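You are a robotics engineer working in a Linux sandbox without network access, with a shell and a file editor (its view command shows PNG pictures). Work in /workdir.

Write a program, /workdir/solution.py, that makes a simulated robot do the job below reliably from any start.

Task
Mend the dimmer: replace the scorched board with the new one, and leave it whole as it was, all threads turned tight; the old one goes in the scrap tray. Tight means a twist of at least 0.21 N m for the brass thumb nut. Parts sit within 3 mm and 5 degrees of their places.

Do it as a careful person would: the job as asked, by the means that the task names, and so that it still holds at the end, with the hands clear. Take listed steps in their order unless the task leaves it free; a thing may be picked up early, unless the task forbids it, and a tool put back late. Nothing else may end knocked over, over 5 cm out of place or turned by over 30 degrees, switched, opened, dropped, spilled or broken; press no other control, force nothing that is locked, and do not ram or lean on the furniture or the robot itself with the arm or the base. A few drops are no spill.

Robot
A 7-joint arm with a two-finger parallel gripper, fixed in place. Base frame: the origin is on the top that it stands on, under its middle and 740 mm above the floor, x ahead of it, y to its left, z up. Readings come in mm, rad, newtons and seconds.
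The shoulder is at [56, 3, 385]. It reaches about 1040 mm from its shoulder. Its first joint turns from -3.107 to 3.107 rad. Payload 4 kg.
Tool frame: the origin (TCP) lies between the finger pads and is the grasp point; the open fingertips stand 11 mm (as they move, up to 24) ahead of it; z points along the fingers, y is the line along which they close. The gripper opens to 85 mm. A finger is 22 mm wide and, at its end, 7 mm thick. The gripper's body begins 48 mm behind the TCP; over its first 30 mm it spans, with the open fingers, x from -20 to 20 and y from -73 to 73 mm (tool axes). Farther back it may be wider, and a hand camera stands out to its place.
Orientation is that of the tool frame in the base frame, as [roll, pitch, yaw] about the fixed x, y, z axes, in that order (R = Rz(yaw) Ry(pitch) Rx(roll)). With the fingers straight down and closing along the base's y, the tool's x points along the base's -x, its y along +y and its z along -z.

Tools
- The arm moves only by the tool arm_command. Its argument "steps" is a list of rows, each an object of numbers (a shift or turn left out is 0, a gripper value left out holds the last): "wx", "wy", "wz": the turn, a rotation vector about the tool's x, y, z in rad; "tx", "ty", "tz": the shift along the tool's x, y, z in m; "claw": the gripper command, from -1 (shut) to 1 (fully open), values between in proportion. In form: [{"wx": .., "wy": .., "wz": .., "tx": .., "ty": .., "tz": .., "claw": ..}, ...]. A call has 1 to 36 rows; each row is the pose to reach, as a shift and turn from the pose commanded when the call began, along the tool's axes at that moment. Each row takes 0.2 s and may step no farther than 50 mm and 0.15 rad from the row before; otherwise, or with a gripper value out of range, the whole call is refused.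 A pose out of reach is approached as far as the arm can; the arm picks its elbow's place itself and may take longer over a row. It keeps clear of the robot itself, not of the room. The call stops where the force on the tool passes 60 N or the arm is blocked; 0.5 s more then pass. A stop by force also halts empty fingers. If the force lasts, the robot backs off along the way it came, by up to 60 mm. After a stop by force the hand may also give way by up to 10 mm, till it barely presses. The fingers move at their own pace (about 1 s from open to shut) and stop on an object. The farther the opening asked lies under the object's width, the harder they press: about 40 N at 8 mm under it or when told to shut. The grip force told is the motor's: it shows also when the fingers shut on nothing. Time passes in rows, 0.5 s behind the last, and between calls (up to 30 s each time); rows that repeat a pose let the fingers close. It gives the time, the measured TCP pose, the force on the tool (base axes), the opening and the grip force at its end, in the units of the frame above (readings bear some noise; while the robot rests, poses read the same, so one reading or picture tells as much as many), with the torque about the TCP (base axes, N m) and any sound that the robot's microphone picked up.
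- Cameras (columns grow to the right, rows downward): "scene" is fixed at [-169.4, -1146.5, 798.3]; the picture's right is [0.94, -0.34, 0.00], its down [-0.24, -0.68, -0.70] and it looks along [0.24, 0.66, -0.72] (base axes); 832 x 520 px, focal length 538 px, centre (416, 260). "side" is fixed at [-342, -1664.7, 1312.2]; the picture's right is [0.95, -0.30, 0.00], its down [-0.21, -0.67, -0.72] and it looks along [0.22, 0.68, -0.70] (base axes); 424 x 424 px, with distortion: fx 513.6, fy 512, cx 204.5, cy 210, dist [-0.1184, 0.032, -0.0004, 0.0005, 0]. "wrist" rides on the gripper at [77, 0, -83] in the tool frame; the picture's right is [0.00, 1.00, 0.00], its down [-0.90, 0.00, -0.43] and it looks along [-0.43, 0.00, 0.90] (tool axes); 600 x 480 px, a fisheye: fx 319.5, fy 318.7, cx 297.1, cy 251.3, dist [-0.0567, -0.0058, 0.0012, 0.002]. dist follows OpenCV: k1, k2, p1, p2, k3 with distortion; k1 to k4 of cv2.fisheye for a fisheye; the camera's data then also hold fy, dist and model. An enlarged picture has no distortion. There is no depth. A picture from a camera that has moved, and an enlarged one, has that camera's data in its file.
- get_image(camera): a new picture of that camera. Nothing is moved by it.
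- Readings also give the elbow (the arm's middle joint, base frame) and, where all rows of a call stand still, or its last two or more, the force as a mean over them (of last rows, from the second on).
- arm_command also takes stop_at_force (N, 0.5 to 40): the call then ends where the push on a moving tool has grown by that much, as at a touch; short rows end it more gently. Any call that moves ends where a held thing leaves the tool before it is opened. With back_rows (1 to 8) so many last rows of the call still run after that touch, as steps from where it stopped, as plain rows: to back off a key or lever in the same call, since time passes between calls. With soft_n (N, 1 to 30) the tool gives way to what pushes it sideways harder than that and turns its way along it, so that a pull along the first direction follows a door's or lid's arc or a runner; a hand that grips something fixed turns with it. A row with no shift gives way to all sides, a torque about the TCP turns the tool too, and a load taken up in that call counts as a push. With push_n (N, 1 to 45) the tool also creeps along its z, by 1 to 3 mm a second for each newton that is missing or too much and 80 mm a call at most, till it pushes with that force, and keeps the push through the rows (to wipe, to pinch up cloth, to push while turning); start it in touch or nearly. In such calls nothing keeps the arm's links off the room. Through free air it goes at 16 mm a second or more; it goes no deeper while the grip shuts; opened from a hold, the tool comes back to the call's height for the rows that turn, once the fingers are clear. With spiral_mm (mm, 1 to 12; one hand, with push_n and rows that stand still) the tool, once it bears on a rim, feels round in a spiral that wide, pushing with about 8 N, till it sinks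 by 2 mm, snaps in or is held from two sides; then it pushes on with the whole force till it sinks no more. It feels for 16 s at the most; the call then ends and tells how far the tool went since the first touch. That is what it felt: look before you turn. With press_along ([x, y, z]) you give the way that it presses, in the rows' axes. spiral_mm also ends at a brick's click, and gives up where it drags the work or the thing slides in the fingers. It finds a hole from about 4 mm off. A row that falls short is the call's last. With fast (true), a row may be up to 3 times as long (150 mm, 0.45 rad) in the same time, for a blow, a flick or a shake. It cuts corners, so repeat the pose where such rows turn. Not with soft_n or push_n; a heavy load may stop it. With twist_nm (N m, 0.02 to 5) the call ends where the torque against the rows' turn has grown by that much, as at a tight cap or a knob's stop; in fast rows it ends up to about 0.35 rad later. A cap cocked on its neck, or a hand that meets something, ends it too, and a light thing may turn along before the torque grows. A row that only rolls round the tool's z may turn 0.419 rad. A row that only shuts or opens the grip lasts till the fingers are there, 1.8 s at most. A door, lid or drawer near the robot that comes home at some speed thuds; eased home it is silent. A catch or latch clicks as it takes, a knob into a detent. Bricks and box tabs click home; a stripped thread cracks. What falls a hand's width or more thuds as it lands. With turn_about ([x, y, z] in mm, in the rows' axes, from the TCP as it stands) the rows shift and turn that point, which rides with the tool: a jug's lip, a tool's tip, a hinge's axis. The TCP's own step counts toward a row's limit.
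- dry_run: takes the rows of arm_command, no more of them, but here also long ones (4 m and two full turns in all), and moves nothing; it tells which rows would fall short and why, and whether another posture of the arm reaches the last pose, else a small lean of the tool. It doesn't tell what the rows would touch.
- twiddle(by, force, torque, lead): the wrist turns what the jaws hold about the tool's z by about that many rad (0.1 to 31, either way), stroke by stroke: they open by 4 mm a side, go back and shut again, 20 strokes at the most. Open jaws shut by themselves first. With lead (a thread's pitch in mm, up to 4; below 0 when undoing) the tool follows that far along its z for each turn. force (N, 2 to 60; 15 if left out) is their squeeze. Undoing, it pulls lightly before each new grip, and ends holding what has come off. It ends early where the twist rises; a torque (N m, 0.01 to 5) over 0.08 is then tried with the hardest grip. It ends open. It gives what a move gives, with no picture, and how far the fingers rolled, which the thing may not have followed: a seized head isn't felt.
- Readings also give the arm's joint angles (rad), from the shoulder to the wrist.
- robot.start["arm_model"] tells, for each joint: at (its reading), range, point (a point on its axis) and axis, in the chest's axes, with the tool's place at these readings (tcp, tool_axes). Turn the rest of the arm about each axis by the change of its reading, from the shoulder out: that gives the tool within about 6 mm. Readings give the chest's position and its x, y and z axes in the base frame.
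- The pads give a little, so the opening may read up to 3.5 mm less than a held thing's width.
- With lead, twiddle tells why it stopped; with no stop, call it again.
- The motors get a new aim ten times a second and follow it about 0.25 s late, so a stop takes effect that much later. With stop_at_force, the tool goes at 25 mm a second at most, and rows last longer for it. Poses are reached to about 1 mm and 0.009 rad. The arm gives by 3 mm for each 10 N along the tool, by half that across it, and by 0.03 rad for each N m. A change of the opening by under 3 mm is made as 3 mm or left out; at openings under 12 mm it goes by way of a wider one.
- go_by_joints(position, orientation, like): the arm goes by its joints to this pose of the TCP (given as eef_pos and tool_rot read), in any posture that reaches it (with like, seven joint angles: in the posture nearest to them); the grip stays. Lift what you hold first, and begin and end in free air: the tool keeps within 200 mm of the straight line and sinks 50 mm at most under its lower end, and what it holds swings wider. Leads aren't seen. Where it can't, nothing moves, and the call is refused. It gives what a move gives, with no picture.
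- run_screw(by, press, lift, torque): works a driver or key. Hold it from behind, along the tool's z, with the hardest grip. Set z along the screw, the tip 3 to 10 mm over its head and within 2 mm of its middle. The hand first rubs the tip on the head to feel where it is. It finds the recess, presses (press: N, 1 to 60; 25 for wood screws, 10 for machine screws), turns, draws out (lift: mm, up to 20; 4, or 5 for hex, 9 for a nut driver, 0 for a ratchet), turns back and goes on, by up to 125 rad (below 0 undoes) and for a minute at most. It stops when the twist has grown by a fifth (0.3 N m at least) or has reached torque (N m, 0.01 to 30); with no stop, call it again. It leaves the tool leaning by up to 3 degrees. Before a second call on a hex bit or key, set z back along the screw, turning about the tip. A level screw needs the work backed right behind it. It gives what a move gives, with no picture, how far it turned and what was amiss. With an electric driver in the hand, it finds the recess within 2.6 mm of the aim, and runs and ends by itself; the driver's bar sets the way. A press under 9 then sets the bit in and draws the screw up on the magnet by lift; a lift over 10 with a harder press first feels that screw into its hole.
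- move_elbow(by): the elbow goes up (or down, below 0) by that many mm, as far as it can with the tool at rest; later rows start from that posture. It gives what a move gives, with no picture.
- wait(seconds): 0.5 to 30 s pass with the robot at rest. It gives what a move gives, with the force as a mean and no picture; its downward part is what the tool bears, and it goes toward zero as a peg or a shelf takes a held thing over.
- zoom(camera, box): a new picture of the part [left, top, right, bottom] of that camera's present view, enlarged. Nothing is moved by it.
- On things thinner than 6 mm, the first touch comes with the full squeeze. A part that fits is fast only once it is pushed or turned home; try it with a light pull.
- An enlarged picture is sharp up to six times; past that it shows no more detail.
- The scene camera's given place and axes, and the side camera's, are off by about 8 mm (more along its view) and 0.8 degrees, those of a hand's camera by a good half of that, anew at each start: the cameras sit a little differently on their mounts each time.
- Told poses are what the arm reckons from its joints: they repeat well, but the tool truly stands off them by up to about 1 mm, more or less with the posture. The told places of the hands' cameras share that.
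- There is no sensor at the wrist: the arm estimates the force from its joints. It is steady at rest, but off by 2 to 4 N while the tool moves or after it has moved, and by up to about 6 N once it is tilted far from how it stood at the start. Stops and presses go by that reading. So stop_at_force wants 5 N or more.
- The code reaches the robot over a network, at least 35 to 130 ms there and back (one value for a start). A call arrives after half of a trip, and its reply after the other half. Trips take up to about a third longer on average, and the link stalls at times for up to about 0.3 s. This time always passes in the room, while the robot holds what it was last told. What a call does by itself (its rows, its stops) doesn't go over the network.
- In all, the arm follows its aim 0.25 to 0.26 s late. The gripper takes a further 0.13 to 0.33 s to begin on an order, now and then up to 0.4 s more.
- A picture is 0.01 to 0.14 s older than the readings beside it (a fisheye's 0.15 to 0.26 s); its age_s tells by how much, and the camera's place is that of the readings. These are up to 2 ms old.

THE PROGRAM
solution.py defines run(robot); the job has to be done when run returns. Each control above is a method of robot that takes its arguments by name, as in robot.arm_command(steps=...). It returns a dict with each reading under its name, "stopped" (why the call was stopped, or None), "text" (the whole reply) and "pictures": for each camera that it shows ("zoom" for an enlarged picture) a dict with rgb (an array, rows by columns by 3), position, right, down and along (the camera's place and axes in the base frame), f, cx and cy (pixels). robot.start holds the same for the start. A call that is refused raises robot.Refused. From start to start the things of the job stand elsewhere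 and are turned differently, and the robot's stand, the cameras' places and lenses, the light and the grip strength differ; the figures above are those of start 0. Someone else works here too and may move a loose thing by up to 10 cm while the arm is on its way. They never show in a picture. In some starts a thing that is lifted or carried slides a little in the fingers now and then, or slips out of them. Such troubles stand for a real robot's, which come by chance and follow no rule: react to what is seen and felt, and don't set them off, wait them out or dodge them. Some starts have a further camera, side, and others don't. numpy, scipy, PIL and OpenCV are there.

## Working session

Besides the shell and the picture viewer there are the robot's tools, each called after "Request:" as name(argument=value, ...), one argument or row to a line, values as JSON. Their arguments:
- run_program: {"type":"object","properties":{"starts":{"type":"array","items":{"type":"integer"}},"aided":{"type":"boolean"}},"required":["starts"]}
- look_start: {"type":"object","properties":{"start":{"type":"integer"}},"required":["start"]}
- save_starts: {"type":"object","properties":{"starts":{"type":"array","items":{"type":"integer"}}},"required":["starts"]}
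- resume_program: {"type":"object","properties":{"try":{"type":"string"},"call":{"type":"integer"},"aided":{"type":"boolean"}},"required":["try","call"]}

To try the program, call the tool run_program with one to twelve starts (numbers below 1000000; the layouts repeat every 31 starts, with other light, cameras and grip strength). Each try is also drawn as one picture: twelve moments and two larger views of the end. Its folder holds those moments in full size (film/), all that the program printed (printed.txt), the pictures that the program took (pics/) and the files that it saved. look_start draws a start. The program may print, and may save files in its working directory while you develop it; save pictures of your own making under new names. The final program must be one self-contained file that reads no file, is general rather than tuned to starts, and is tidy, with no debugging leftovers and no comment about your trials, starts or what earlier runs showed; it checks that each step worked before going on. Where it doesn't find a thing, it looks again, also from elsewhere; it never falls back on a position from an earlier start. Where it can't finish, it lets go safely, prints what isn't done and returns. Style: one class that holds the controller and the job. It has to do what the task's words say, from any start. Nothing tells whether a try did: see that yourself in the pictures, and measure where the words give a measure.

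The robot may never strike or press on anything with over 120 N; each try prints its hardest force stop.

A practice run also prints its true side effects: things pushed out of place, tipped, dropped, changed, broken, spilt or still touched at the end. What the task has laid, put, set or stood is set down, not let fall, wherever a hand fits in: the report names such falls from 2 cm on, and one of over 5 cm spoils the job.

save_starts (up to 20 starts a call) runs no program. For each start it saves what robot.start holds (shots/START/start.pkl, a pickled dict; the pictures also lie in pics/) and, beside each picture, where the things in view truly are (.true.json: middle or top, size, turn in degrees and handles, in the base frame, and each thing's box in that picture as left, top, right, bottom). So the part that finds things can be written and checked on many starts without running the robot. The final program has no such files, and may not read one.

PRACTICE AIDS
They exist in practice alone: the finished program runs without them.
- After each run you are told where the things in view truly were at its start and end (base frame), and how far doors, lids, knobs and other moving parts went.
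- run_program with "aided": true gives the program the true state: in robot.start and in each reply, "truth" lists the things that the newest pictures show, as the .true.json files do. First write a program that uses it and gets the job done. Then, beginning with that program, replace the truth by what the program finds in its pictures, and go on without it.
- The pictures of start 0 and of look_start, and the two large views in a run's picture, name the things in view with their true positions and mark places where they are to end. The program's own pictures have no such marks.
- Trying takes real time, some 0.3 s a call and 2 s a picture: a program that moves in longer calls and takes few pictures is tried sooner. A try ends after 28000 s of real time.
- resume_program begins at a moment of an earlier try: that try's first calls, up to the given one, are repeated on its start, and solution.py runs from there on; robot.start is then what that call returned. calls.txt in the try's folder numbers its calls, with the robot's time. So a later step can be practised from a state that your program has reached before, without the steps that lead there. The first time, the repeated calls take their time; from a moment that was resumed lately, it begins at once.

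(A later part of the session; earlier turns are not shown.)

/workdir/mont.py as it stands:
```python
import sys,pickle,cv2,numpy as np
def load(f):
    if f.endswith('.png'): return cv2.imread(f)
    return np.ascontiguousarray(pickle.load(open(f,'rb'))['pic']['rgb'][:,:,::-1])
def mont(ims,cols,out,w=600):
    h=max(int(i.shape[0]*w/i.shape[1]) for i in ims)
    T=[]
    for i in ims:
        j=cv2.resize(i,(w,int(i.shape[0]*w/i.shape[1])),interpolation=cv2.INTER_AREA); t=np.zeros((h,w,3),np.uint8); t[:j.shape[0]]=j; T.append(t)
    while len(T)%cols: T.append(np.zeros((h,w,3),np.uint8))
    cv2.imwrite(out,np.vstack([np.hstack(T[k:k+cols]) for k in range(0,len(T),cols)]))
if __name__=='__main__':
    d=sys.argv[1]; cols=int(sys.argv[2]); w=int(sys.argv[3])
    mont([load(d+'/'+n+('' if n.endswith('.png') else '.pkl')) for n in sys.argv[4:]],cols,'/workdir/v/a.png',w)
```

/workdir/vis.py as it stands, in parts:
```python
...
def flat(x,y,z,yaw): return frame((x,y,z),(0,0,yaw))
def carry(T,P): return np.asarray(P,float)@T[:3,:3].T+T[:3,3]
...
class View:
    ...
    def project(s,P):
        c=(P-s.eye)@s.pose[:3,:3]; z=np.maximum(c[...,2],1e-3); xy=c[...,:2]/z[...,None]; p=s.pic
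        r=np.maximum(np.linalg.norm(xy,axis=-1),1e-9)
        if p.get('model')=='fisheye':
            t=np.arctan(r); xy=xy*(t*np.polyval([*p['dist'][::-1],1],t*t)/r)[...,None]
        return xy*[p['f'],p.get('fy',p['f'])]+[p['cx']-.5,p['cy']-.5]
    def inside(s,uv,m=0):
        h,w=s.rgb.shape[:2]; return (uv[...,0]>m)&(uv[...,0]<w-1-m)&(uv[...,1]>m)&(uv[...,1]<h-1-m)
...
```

```bash
cd /workdir && for s in 4 15 9; do echo == $s; grep NUT runs/014_start$s/log.txt; done
```

```text
== 4
   NUT 0.0 [95.0, 111.0] tool -0.1 [-29.0] [ 0.065 -0.172 -0.019] [0.01 0.01 0.01] 0.1 42.0
   NUT 0.0 [95.0, 111.0] tool -0.1 [-29.0] [-0.064 -0.324 -0.054] [0.01 0.01 0.01] 32.9 30.0
   NUT 17.0 [95.0, 111.0] tool 17.2 [-29.0] [-0.017 -0.201 -0.171] [0.01 0.01 0.01] 32.7 30.0
   NUT 11.0 [95.0, 111.0] tool 11.5 [-29.0] [-0.166 -0.202  0.014] [0.01 0.01 0.01] 32.3 30.0
   NUT 6.0 [95.0, 111.0] tool 5.7 [-29.0] [-0.024 -0.146 -0.008] [0.01 0.01 0.01] 33.2 30.0
   NUT 2.0 [95.0, 111.0] tool 2.0 [-29.0] [-0.079 -0.185  0.113] [0.02 0.01 0.01] 32.8 30.0
   NUT -2.0 [95.0, 111.0] tool -2.0 [-29.0] [-0.216 -0.446 -0.074] [0.02 0.01 0.01] 33.0 30.0
   NUT -6.0 [95.0, 111.0] tool -6.1 [-29.0] [-0.336 -0.276 -0.034] [0.02 0.01 0.01] 33.1 30.0
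   NUT -10.0 [95.0, 111.0] tool -10.1 [-29.0] [ 0.047 -0.217 -0.103] [0.14 0.05 0.11] 32.8 30.0
   NUT -14.0 [95.0, 111.0] tool -14.3 [-29.0] [ 0.064 -0.314 -0.131] [0.21 0.07 0.14] 32.8 30.0
   NUT -16.0 [95.0, 111.0] tool -17.9 [-29.0] [-0.039 -0.208 -0.051] [0.21 0.07 0.15] 32.5 30.0
   NUT -16.0 [95.0, 111.0] tool -22.1 [-29.0] [-0.111 -0.069 -0.154] [0.2  0.06 0.15] 32.4 29.6
   NUT -12.0 [95.0, 111.0] tool -26.0 [-29.0] [-0.036 -0.347 -0.165] [0.2  0.07 0.15] 32.7 29.6
   NUT -15.0 [95.0, 111.0] tool -29.8 [-29.0] [-0.121 -0.049 -0.068] [0.27 0.18 0.16] 32.6 28.9
   NUT -19.0 [95.0, 111.0] tool -35.4 [-29.0] [ 0.127 -0.079 -0.016] [0.2  0.14 0.17] 32.8 28.9
   NUT -24.0 [95.0, 111.0] tool -40.8 [-29.0] [-0.011 -0.076  0.038] [0.17 0.18 0.17] 32.9 29.2
   NUT -26.0 [95.0, 111.0] tool -52.7 [-29.0] [-0.241 -0.084  0.078] [0.14 0.2  0.13] 32.6 29.6
   NUT -26.0 [95.0, 111.0] tool -75.4 [-29.0] [-0.094 -0.215  0.075] [0.18 0.36 0.1 ] 32.4 29.2
   NUT -26.0 [95.0, 111.0] tool -99.0 [-29.0] [-0.303 -0.112 -0.215] [0.14 0.33 0.07] 31.7 29.2
   NUT -26.0 [95.0, 111.0] tool -99.4 [-29.0] [-0.173 -0.129 -0.106] [0.01 0.01 0.01] 0.1 40.0
== 15
   NUT 0.0 [95.0, 111.0] tool -0.0 [-8.0] [0.15  0.339 0.112] [0.01 0.01 0.01] 0.1 42.1
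   NUT 0.0 [95.0, 111.0] tool -0.0 [-8.0] [0.121 0.264 0.132] [0.02 0.01 0.02] 41.1 29.6
   NUT 17.0 [95.0, 111.0] tool 17.4 [-8.0] [0.156 0.449 0.148] [0.02 0.02 0.01] 40.7 29.6
   NUT 10.0 [95.0, 111.0] tool 11.3 [-8.0] [0.279 0.094 0.182] [0.01 0.01 0.02] 40.6 29.6
   NUT 5.0 [95.0, 111.0] tool 5.9 [-8.0] [0.495 0.346 0.229] [0.03 0.02 0.02] 40.7 29.6
   NUT 0.0 [95.0, 111.0] tool 1.9 [-8.0] [0.512 0.456 0.231] [0.04 0.01 0.02] 40.7 29.6
   NUT -4.0 [95.0, 111.0] tool -2.0 [-8.0] [0.445 0.452 0.221] [0.04 0.02 0.03] 40.6 29.1
   NUT -9.0 [95.0, 111.0] tool -6.1 [-8.0] [0.228 0.241 0.139] [0.12 0.04 0.08] 40.9 29.1
   NUT -15.0 [95.0, 111.0] tool -9.8 [-8.0] [0.286 0.155 0.429] [0.2  0.05 0.1 ] 41.0 29.1
   NUT -19.0 [95.0, 111.0] tool -13.7 [-8.0] [0.002 0.166 0.211] [0.22 0.07 0.12] 40.7 29.1
   NUT -22.0 [95.0, 111.0] tool -17.2 [-8.0] [0.03  0.172 0.294] [0.21 0.05 0.17] 40.8 29.1
   NUT -25.0 [95.0, 111.0] tool -21.8 [-8.0] [-0.029  0.047  0.531] [0.21 0.05 0.14] 41.0 29.1
   NUT -26.0 [95.0, 111.0] tool -25.9 [-8.0] [0.282 0.097 0.284] [0.22 0.03 0.19] 41.0 29.6
   NUT -26.0 [95.0, 111.0] tool -29.7 [-8.0] [ 0.286 -0.056  0.181] [0.19 0.04 0.21] 40.9 29.6
   NUT -26.0 [95.0, 111.0] tool -35.3 [-8.0] [ 0.075 -0.06   0.186] [0.23 0.04 0.2 ] 40.5 29.9
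   NUT -25.0 [95.0, 111.0] tool -41.5 [-8.0] [ 0.299 -0.027  0.11 ] [0.25 0.04 0.18] 40.9 29.6
   NUT -26.0 [95.0, 111.0] tool -52.2 [-8.0] [ 0.062 -0.027  0.184] [0.17 0.11 0.1 ] 40.6 29.1
   NUT -25.0 [95.0, 111.0] tool -76.3 [-8.0] [ 0.136  0.306 -0.059] [0.2  0.17 0.1 ] 40.3 29.1
   NUT -26.0 [95.0, 111.0] tool -98.9 [-8.0] [ 0.076 -0.043  0.078] [0.17 0.31 0.1 ] 40.7 29.6
   NUT -26.0 [95.0, 111.0] tool -99.2 [-8.0] [ 0.117 -0.141  0.184] [0.01 0.01 0.01] 0.0 40.3
== 9
   NUT 0.0 [95.0, 111.0] tool -0.1 [-30.0] [ 0.171  0.174 -0.262] [0.01 0.01 0.01] 0.0 42.0
   NUT 0.0 [95.0, 111.0] tool -0.1 [-30.0] [ 0.171  0.191 -0.274] [0.02 0.01 0.02] 44.0 29.5
   NUT 17.0 [95.0, 111.0] tool 17.3 [-30.0] [-0.229  0.18  -0.028] [0.01 0.01 0.02] 43.7 29.5
   NUT 12.0 [95.0, 111.0] tool 11.6 [-30.0] [ 0.017 -0.03  -0.076] [0.02 0.02 0.01] 43.9 29.5
   NUT 7.0 [95.0, 111.0] tool 5.7 [-30.0] [ 0.004  0.007 -0.226] [0.02 0.01 0.02] 44.0 29.5
   NUT 3.0 [95.0, 111.0] tool 2.1 [-30.0] [ 0.2   -0.011 -0.304] [0.01 0.01 0.02] 44.1 29.5
   NUT 0.0 [95.0, 111.0] tool -2.0 [-30.0] [ 0.194  0.059 -0.159] [0.01 0.01 0.02] 43.9 29.5
   NUT -4.0 [95.0, 111.0] tool -6.1 [-30.0] [-0.063  0.101 -0.073] [0.02 0.02 0.03] 43.8 29.5
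   NUT -7.0 [95.0, 111.0] tool -9.9 [-30.0] [ 0.076 -0.062 -0.044] [0.05 0.03 0.06] 43.9 29.5
   NUT -6.0 [95.0, 111.0] tool -14.0 [-30.0] [-0.013  0.011 -0.115] [0.17 0.11 0.11] 44.2 29.3
   NUT -9.0 [95.0, 111.0] tool -18.0 [-30.0] [ 0.099 -0.009 -0.041] [0.23 0.12 0.09] 43.6 28.8
   NUT -13.0 [95.0, 111.0] tool -22.1 [-30.0] [ 0.151  0.108 -0.221] [0.2  0.08 0.15] 43.6 28.8
   NUT -16.0 [95.0, 111.0] tool -25.6 [-30.0] [ 0.056 -0.011 -0.066] [0.23 0.06 0.17] 43.8 28.8
   NUT -20.0 [95.0, 111.0] tool -29.8 [-30.0] [ 0.054  0.339 -0.013] [0.22 0.07 0.2 ] 44.3 28.8
   NUT -25.0 [95.0, 111.0] tool -35.1 [-30.0] [0.19  0.164 0.054] [0.23 0.09 0.18] 44.1 29.3
   NUT -28.0 [95.0, 111.0] tool -40.5 [-30.0] [0.144 0.051 0.194] [0.19 0.12 0.14] 43.4 29.3
   NUT -29.0 [95.0, 111.0] tool -52.5 [-30.0] [ 0.126  0.195 -0.203] [0.23 0.12 0.14] 43.6 30.0
   NUT -29.0 [95.0, 111.0] tool -75.3 [-30.0] [-0.011 -0.102  0.113] [0.15 0.24 0.06] 43.4 29.5
   NUT -29.0 [95.0, 111.0] tool -98.4 [-30.0] [-0.031  0.005  0.142] [0.08 0.26 0.11] 43.6 28.8
   NUT -29.0 [95.0, 111.0] tool -98.9 [-30.0] [ 0.181 -0.107  0.011] [0.01 0.01 0.01] 0.1 40.0
```

```bash
cd /workdir && grep -il "sound\|crack" runs/01[234]*/log.txt; cat > c1.py <<'EOF'
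import pickle,json,cv2,numpy as np
from vis import *
np.set_printoptions(suppress=True,linewidth=200,precision=2)
def tones(rgb):
    l=np.log(cv2.GaussianBlur(rgb.astype(np.float32),(0,0),0.8)+6)
    t=np.dstack([l[...,2]-l[...,0],l[...,1]-(l[...,0]+l[...,2])/2,l.mean(2)])
    f=t[::3,::3].reshape(-1,3); f=f[f[:,2]>3.3]
    h,eu,ev=np.histogram2d(f[:,0],f[:,1],bins=(40,20),range=((0,1.2),(-.2,.25)))
    h=cv2.GaussianBlur(h,(0,0),1)*(eu[1:,None]**3)
    i,j=np.unravel_index(h.argmax(),h.shape)
    m=np.median(f[(abs(f[:,0]-eu[i]-.015)<.08)&(abs(f[:,1]-ev[j]-.011)<.04)],0)
    return t-m,m
if __name__=='__main__':
  acc={}
  for s in range(40):
    d=pickle.load(open(f'shots/{s}/start.pkl','rb')); th=json.load(open(f'shots/{s}/pics/000_scene.true.json'))['things']
    v=View(d['pictures']['scene']); t,m=tones(v.pic['rgb']); tw,mw=tones(d['pictures']['wrist']['rgb'])
    print(s,m,mw,list(d['pictures']),v.eye.round(),d['eef_pos'],v.pic.get('model'),v.pic.get('dist'))
EOF
python3 c1.py
```

```text
0 [0.53 0.06 4.67] [0.51 0.06 4.67] ['scene', 'wrist', 'side'] [ -169. -1146.   798.] [-236.3, -388.1, 361.9] None None
1 [0.54 0.06 4.68] [0.46 0.06 4.72] ['scene', 'wrist', 'side'] [ 917. -344.  763.] [37.5, -435.2, 312.4] None None
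2 [0.52 0.06 4.6 ] [0.51 0.05 4.57] ['scene', 'wrist', 'side'] [ 478. 1028.  681.] [522.0, 151.4, 321.6] None None
3 [0.53 0.04 4.66] [0.45 0.04 4.81] ['scene', 'wrist', 'side'] [1078. -356.  644.] [493.3, -254.1, 348.6] None None
4 [0.5  0.08 4.84] [0.46 0.06 4.85] ['scene', 'wrist', 'side'] [1082. -330.  737.] [395.2, -256.3, 327.7] None None
5 [0.48 0.05 4.72] [0.47 0.08 4.58] ['scene', 'wrist', 'side'] [ -94. -385.  607.] [453.8, -286.6, 373.3] None None
6 [0.49 0.05 4.57] [0.51 0.07 4.68] ['scene', 'wrist', 'side'] [1150. -178.  702.] [519.6, -158.4, 301.2] None None
7 [0.56 0.06 4.64] [0.4  0.04 4.67] ['scene', 'wrist', 'side'] [  361. -1102.   659.] [34.0, -458.5, 361.0] None None
8 [0.45 0.05 4.64] [0.53 0.05 4.54] ['scene', 'wrist', 'side'] [ 611. 1325.  872.] [93.7, 449.9, 363.4] None None
9 [0.47 0.04 4.67] [0.46 0.04 4.7 ] ['scene', 'wrist', 'side'] [  16. -417.  709.] [522.2, 149.4, 296.1] None None
10 [0.49 0.05 4.58] [0.53 0.04 4.58] ['scene', 'wrist', 'side'] [942. 668. 776.] [360.9, 305.0, 319.6] None None
11 [0.57 0.06 4.61] [0.52 0.05 4.65] ['scene', 'wrist', 'side'] [ 301. 1142.  667.] [396.5, 308.8, 371.6] None None
12 [0.52 0.04 4.73] [0.5  0.06 4.58] ['scene', 'wrist', 'side'] [1070. -239.  712.] [197.1, 447.7, 361.1] None None
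13 [0.58 0.06 4.65] [0.55 0.05 4.55] ['scene', 'wrist', 'side'] [ 983. -448.  664.] [308.1, 369.6, 316.2] None None
14 [0.48 0.06 4.57] [0.51 0.05 4.81] ['scene', 'wrist', 'side'] [1364. -196. 1090.] [471.1, -270.6, 329.6] None None
15 [0.53 0.04 4.65] [0.52 0.06 4.49] ['scene', 'wrist', 'side'] [1140.  -82.  799.] [422.1, 113.5, 281.2] None None
16 [0.49 0.06 4.53] [0.48 0.06 4.63] ['scene', 'wrist', 'side'] [1036. -408.  723.] [539.6, -65.6, 340.6] None None
17 [0.46 0.06 4.69] [0.43 0.04 4.5 ] ['scene', 'wrist', 'side'] [1192. -441.  634.] [460.6, 305.1, 276.9] None None
18 [0.42 0.06 4.71] [0.38 0.06 4.59] ['scene', 'wrist', 'side'] [1009. -362.  634.] [409.2, 373.7, 321.5] None None
19 [0.49 0.07 4.67] [0.44 0.06 4.48] ['scene', 'wrist', 'side'] [  54. -424.  619.] [363.7, 401.9, 307.7] None None
20 [0.53 0.05 4.78] [0.36 0.05 4.87] ['scene', 'wrist', 'side'] [ -24. -356.  684.] [378.2, 345.4, 371.8] None None
21 [0.49 0.05 4.71] [0.44 0.04 4.83] ['scene', 'wrist', 'side'] [  96. -295.  783.] [543.6, -5.7, 327.5] None None
22 [0.48 0.06 4.58] [0.51 0.06 4.59] ['scene', 'wrist', 'side'] [ 844. -204.  888.] [467.3, 228.8, 307.7] None None
23 [0.58 0.06 4.63] [0.56 0.06 4.55] ['scene', 'wrist', 'side'] [1074. -280.  770.] [413.0, 341.8, 303.5] None None
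24 [0.46 0.06 4.64] [0.46 0.06 4.71] ['scene', 'wrist', 'side'] [ 984. -244.  791.] [263.9, 335.7, 290.7] None None
25 [0.34 0.02 4.67] [0.54 0.04 4.61] ['scene', 'wrist', 'side'] [456.  33. 670.] [-0.9, -517.4, 299.5] None None
26 [0.54 0.05 4.61] [0.5  0.05 4.72] ['scene', 'wrist', 'side'] [1235. -263. 1107.] [511.3, -1.0, 345.9] None None
27 [0.54 0.05 4.63] [0.55 0.06 4.51] ['scene', 'wrist', 'side'] [1532. -125.  887.] [444.4, -312.4, 361.6] None None
28 [0.56 0.05 4.62] [0.52 0.05 4.76] ['scene', 'wrist', 'side'] [-336.  844.  860.] [336.2, 307.4, 352.7] None None
29 [0.51 0.07 4.68] [0.48 0.06 4.73] ['scene', 'wrist', 'side'] [1200. -682.  859.] [247.9, -465.1, 322.6] None None
30 [0.49 0.05 4.55] [0.54 0.07 4.56] ['scene', 'wrist', 'side'] [1162. -143.  669.] [539.0, -214.2, 272.2] None None
31 [0.53 0.06 4.62] [0.48 0.05 4.69] ['scene', 'wrist', 'side'] [-446.   16.  688.] [76.6, -453.6, 340.6] None None
32 [0.53 0.05 4.85] [0.58 0.05 4.72] ['scene', 'wrist', 'side'] [ 894. -393.  778.] [532.1, -111.4, 343.6] None None
33 [0.5  0.05 4.62] [0.52 0.05 4.67] ['scene', 'wrist', 'side'] [408. 881. 859.] [324.9, 386.5, 328.9] None None
34 [0.51 0.05 4.73] [0.5  0.05 4.75] ['scene', 'wrist', 'side'] [  40. -459.  785.] [515.2, 173.9, 283.4] None None
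35 [0.51 0.06 4.69] [0.5  0.05 4.62] ['scene', 'wrist', 'side'] [ 992. -444.  666.] [543.6, 11.3, 333.8] None None
36 [0.5  0.06 4.7 ] [0.46 0.05 4.63] ['scene', 'wrist', 'side'] [1094. -258.  640.] [444.7, 312.2, 374.1] None None
37 [0.52 0.05 4.47] [0.58 0.06 4.76] ['scene', 'wrist', 'side'] [1018.    5.  879.] [539.8, -156.3, 323.9] None None
38 [0.53 0.06 4.72] [0.46 0.05 4.77] ['scene', 'wrist', 'side'] [ 578. -922.  700.] [-108.0, -447.0, 310.0] None None
39 [0.52 0.06 4.64] [0.55 0.06 4.57] ['scene', 'wrist', 'side'] [ 408. 1100.  659.] [79.4, 496.3, 308.1] None None
```

```bash
cd /workdir && cat > c2.py <<'EOF'
from c1 import *
import glob
acc={}
def add(k,v,t,T,P):
    uv=v.project(carry(T,np.array(P,float))); ok=v.inside(uv,1)
    if ok.any(): acc.setdefault(k,[]).append(t[np.round(uv[ok,1]).astype(int),np.round(uv[ok,0]).astype(int)])
def G(x0,x1,y0,y1,z,s=2): return [(x,y,z) for x in np.arange(x0,x1+.1,s) for y in np.arange(y0,y1+.1,s)]
def th(d,n):
    return [flat(*t.get('centre',t.get('top'))[:2],0,np.radians(t['yaw'])) for t in d['truth'] if t['name']==n]
MM={'25':[-3.056,3.26,-.837,-.0062,.0028,.0064],'9':[.34,.781,-4.319,.0044,.001,-.0034],'4':[.711,-2.983,2.749,-.0052,-.0192,-.0041]}
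for f in sorted(glob.glob('runs/0*_start*/*.pkl')):
    s=f.split('start')[1].split('/')[0]
    if s not in MM or f[5:8] not in('004','006','007','010','011'): continue
    d=pickle.load(open(f,'rb'))
    if not isinstance(d,dict) or 'pic' not in d or not d.get('truth'): continue
    v=View(d['pic'],np.array(MM[s]))
    if np.linalg.norm(v.eye-d['p'])>200: continue
    try: t,m=tones(v.pic['rgb'])
    except Exception as e: print(f,'x'); continue
    if m[0]<.3: print(f,m); continue
    for x in d['truth']:
        T=flat(*x.get('centre',x.get('top'))[:2],x.get('foot_top_z',[0])[0],np.radians(x['yaw'])); n=x['name']
        if n=='vented cover': add('cover',v,t,T,G(-70,70,20,36,71,4)+G(-70,70,-36,-20,71,4)); add('handle',v,t,T,G(-30,30,-4,4,95))
        if n=='new board': add('pcb',v,t,T,G(-40,50,16,22,2)+G(-40,50,-22,-16,2)); add('yellow',v,t,T,G(7,9,-6,6,21.5)+G(-9,-7,-6,6,21.5)); add('core',v,t,T,G(-2,2,-8,8,23)); add('white',v,t,T,G(63,70,-11,11,13))
        if n=='scrap': add('tray',v,t,T,G(-80,80,-40,40,4,8))
        if n=='brass thumb nut': add('nut',v,t,T,G(8,12,-4,4,16)+G(-12,-8,-4,4,16))
        if 'bar' in n: add('bar',v,t,T,G(-80,80,-6,6,12,4))
    acc.setdefault('mat',[]).append(t[::8,::8][(abs(t[::8,::8,0])<.2)&(abs(t[::8,::8,1])<.08)])
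for k,a in acc.items():
    a=np.vstack(a); print(k,len(a)); print(np.percentile(a,[3,10,25,50,75,90,97],axis=0).T)
EOF
python3 c2.py
```

```text
pcb 21930
[[-1.75 -0.73 -0.51 -0.42 -0.31 -0.05  0.11]
 [-0.05 -0.03  0.03  0.29  0.44  0.69  0.9 ]
 [-1.84 -1.52 -1.15 -0.88 -0.71 -0.22  0.19]]
yellow 1565
[[-2.04 -1.91 -1.85 -1.7  -0.57 -0.49 -0.43]
 [-0.05 -0.03  0.    0.4   0.46  0.49  0.55]
 [-1.69 -1.02 -0.68 -0.25 -0.1  -0.03  0.14]]
core 1503
[[-1.77 -1.49 -0.65 -0.49 -0.45 -0.41 -0.37]
 [-0.1  -0.08 -0.05 -0.02  0.02  0.28  0.41]
 [-2.35 -2.21 -1.88 -1.63 -0.88 -0.51 -0.1 ]]
white 3042
[[-0.55 -0.53 -0.53 -0.51 -0.5  -0.48 -0.45]
 [-0.06 -0.03 -0.03 -0.02 -0.02 -0.01  0.01]
 [-1.63 -1.21 -0.23  0.27  0.47  0.58  0.63]]
cover 19529
[[-0.55 -0.54 -0.54 -0.53 -0.52 -0.51 -0.5 ]
 [-0.02 -0.02 -0.02 -0.01 -0.01 -0.    0.  ]
 [-0.08  0.14  0.29  0.38  0.45  0.5   0.53]]
handle 8368
[[-0.53 -0.51 -0.49 -0.47 -0.46 -0.44 -0.42]
 [-0.07 -0.06 -0.04 -0.03 -0.01  0.    0.02]
 [-1.56 -1.49 -1.41 -1.27 -0.96 -0.74 -0.33]]
nut 3855
[[-1.54 -1.51 -1.49 -1.44 -1.33 -0.52 -0.44]
 [-0.05 -0.01  0.21  0.24  0.26  0.27  0.28]
 [-0.8  -0.58 -0.34 -0.16  0.12  0.39  0.7 ]]
tray 5079
[[-1.85 -1.8  -1.72 -1.6  -1.4  -0.51 -0.43]
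 [-0.62 -0.6  -0.57 -0.53 -0.45 -0.03  0.  ]
 [-2.76 -0.93 -0.64 -0.48 -0.36 -0.24 -0.07]]
mat 225873
[[-0.06 -0.03 -0.02 -0.    0.02  0.03  0.04]
 [-0.02 -0.01 -0.01 -0.    0.01  0.01  0.02]
 [-0.53 -0.26 -0.11 -0.    0.08  0.15  0.19]]
bar 1900
[[-2.13 -2.06 -1.97 -1.68 -0.52 -0.46 -0.42]
 [-0.06 -0.04 -0.02 -0.    0.08  0.11  0.14]
 [-1.61 -1.24 -0.57 -0.13  0.02  0.43  0.52]]
```

```bash
cd /workdir && python3 - <<'EOF'
import pickle,numpy as np
for s in (0,3,7,25,33):
    d=pickle.load(open(f'shots/{s}/start.pkl','rb'));m=d['arm_model']
    print(s,d['chest position'],m['point'][:2],m['range'] if s==0 else '',d['joint angles'])
print(d.keys(), d['pictures']['wrist'].keys(), {k:v for k,v in d['pictures']['side'].items() if k!='rgb'})
from scipy.spatial.transform import Rotation as Rot
for s in range(0,40,4):
    d=pickle.load(open(f'shots/{s}/start.pkl','rb')); c=d['pictures']['wrist']; R=Rot.from_euler('xyz',d['tool_rot']).as_matrix()
    print(np.round(R.T@(np.array(c['position'])-d['eef_pos']),1),np.round(R.T@c['along'],3),c['f'],c['rgb'].shape)
d=pickle.load(open('runs/011_start9/b2.pkl','rb')); print({k:v for k,v in d['pic'].items() if k!='rgb'})
for s in (15,25,9):
    ds=[pickle.load(open(f'runs/011_start{s}/b{i}.pkl','rb')) for i in range(9)]+[pickle.load(open(f'runs/011_start{s}/n{i}.pkl','rb')) for i in range(3)]
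    A=np.vstack([np.c_[d['R'],np.eye(3)[:,:2]] for d in ds]); b=np.concatenate([np.array(d['pic']['position'])-d['p'] for d in ds])
    x=np.linalg.lstsq(A,b,rcond=None)[0]; print(s,np.round(x,2),np.round((A@x-b).reshape(-1,3),1).tolist())
EOF
ls runs/006_start4 runs/007_start4 runs/010_start4 runs/004*; python3 mont.py runs 3 640 006_start4/z4 006_start4/z5 006_start4/z2 007_start4/z2 007_start4/z6 010_start4/c1
```

```text
0 [-0.1, 0.0, 384.7] [[60.0, 0.0, -128.3], [55.6, 3.1, 0.0]] [[-3.05433, 3.05433], [-2.19911, 2.19911], [-3.05433, 3.05433], [0.03491, 2.53073], [-3.05433, 3.05433], [-2.04204, 2.04204], [-3.05433, 3.05433]] [-2.183, 0.459, 0.065, 1.403, -0.03, 1.279, -0.892]
3 [-0.1, -0.0, 384.8] [[60.0, 0.0, -128.3], [58.9, -5.3, 0.0]]  [-0.213, 0.531, 0.529, 1.391, -0.269, 1.292, -2.384]
7 [-0.0, -0.1, 384.9] [[60.0, 0.0, -128.3], [54.6, 0.1, 0.0]]  [-1.585, 0.394, 0.068, 1.51, -0.028, 1.239, -1.485]
25 [-0.1, 0.1, 384.9] [[60.0, 0.0, -128.3], [54.6, 0.0, 0.0]]  [-1.571, 0.588, 0.202, 1.401, -0.124, 1.166, -1.353]
33 [0.1, 0.0, 384.6] [[60.0, 0.0, -128.3], [64.2, -3.3, 0.0]]  [0.899, 0.449, -0.101, 1.538, 0.049, 1.159, 2.131]
dict_keys(['stopped', 'text', 'time', 'eef_pos', 'tool_rot', 'force', 'torque', 'finger_gap', 'grip_force', 'joint angles', 'elbow', 'chest position', 'chest axes', 'pictures', 'arm_model']) dict_keys(['position', 'right', 'down', 'along', 'f', 'cx', 'cy', 'fy', 'dist', 'model', 'age_s', 'rgb']) {'position': array([ 503.5, 1689.5, 1065.1]), 'right': array([-0.9958,  0.0916,  0.    ]), 'down': array([ 0.0528,  0.5742, -0.817 ]), 'along': array([-0.0749, -0.8136, -0.5766]), 'f': 513.6, 'cx': 204.5, 'cy': 210.0, 'fy': 512.0, 'dist': array([-0.1184,  0.032 , -0.0004,  0.0005,  0.    ]), 'model': 'radial', 'age_s': 0.116}
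[ 76.1   0.2 -82.5] [-0.431 -0.002  0.902] 319.5 (480, 600, 3)
[ 77.6   0.4 -82.6] [-0.43  -0.002  0.903] 319.5 (480, 600, 3)
[ 76.2   0.6 -82.5] [-0.43  -0.     0.903] 319.5 (480, 600, 3)
[ 76.4  -0.7 -82.6] [-0.431  0.     0.902] 319.5 (480, 600, 3)
[ 77.3  -0.1 -82.4] [-0.43  -0.001  0.903] 319.5 (480, 600, 3)
[ 76.9   0.5 -82.9] [-0.429 -0.     0.903] 319.5 (480, 600, 3)
[ 77.1  -0.2 -82.3] [-0.43  -0.001  0.903] 319.5 (480, 600, 3)
[ 77.6  -0.1 -82.2] [-0.431  0.001  0.902] 319.5 (480, 600, 3)
[ 76.    0.5 -82.2] [-0.431  0.001  0.902] 319.5 (480, 600, 3)
[ 76.5   0.8 -82.6] [-0.43  -0.001  0.903] 319.5 (480, 600, 3)
{'position': array([550.6, 125.6, 283. ]), 'right': array([ 0.2455, -0.9694, -0.0029]), 'down': array([-0.8753, -0.223 ,  0.4292]), 'along': array([-0.4167, -0.1028, -0.9032]), 'f': 318.4, 'cx': 269.3, 'cy': 440.2, 'age_s': 0.258}
15 [ 7.693e+01  1.000e-02 -8.241e+01  2.300e-01 -7.300e-01] [[0.1, 0.0, 0.3], [0.1, -0.2, -0.1], [-0.2, 0.1, 0.1], [-0.2, 0.1, -0.4], [-0.0, -0.0, 0.1], [0.2, 0.0, 0.2], [-0.0, -0.0, -0.2], [0.0, -0.2, 0.1], [-0.0, -0.2, -0.1], [0.1, -0.0, -0.1], [-0.1, 0.1, 0.1], [0.1, 0.2, 0.2]]
25 [ 7.689e+01  3.000e-02 -8.251e+01 -1.700e-01 -6.600e-01] [[0.2, 0.0, 0.1], [0.0, -0.1, -0.2], [-0.1, 0.1, -0.0], [0.1, 0.1, 0.1], [-0.1, -0.2, 0.1], [-0.1, -0.3, -0.1], [0.1, 0.1, -0.1], [0.1, -0.0, 0.1], [0.1, 0.1, -0.2], [-0.3, 0.0, 0.2], [-0.1, -0.0, -0.1], [-0.1, 0.1, 0.1]]
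9 [ 7.691e+01  7.000e-02 -8.244e+01  7.200e-01  7.000e-02] [[-0.3, 0.2, -0.0], [0.2, -0.0, -0.1], [0.0, -0.1, 0.2], [0.1, -0.0, -0.2], [-0.2, -0.2, -0.3], [0.2, 0.0, 0.3], [-0.1, 0.1, 0.3], [0.2, 0.1, -0.1], [-0.0, 0.1, 0.1], [-0.0, 0.0, -0.0], [-0.3, -0.0, 0.1], [0.1, -0.1, -0.3]]
runs/004_start4:
calls.txt
film
film.png
pics
printed.txt
s5.pkl
solution.py
w0.pkl
w1.pkl
w2.pkl
w3.pkl
w4.pkl
w5.pkl
z0.pkl
z1.pkl
z2.pkl
z3.pkl
z4.pkl
z5.pkl

runs/006_start4:
calls.txt
film
film.png
pics
printed.txt
s6.pkl
solution.py
w5.pkl
w6.pkl
z0.pkl
z1.pkl
z2.pkl
z3.pkl
z4.pkl
z5.pkl

runs/007_start4:
calls.txt
d8.pkl
film
film.png
pics
printed.txt
s8.pkl
solution.py
w3.pkl
w4.pkl
z0.pkl
z1.pkl
z2.pkl
z5.pkl
z6.pkl
z6b.pkl
z7.pkl

runs/010_start4:
b0.pkl
b1.pkl
b1w.pkl
b2.pkl
c0.pkl
c1.pkl
calls.txt
film
film.png
pics
printed.txt
solution.py
t.pkl
```

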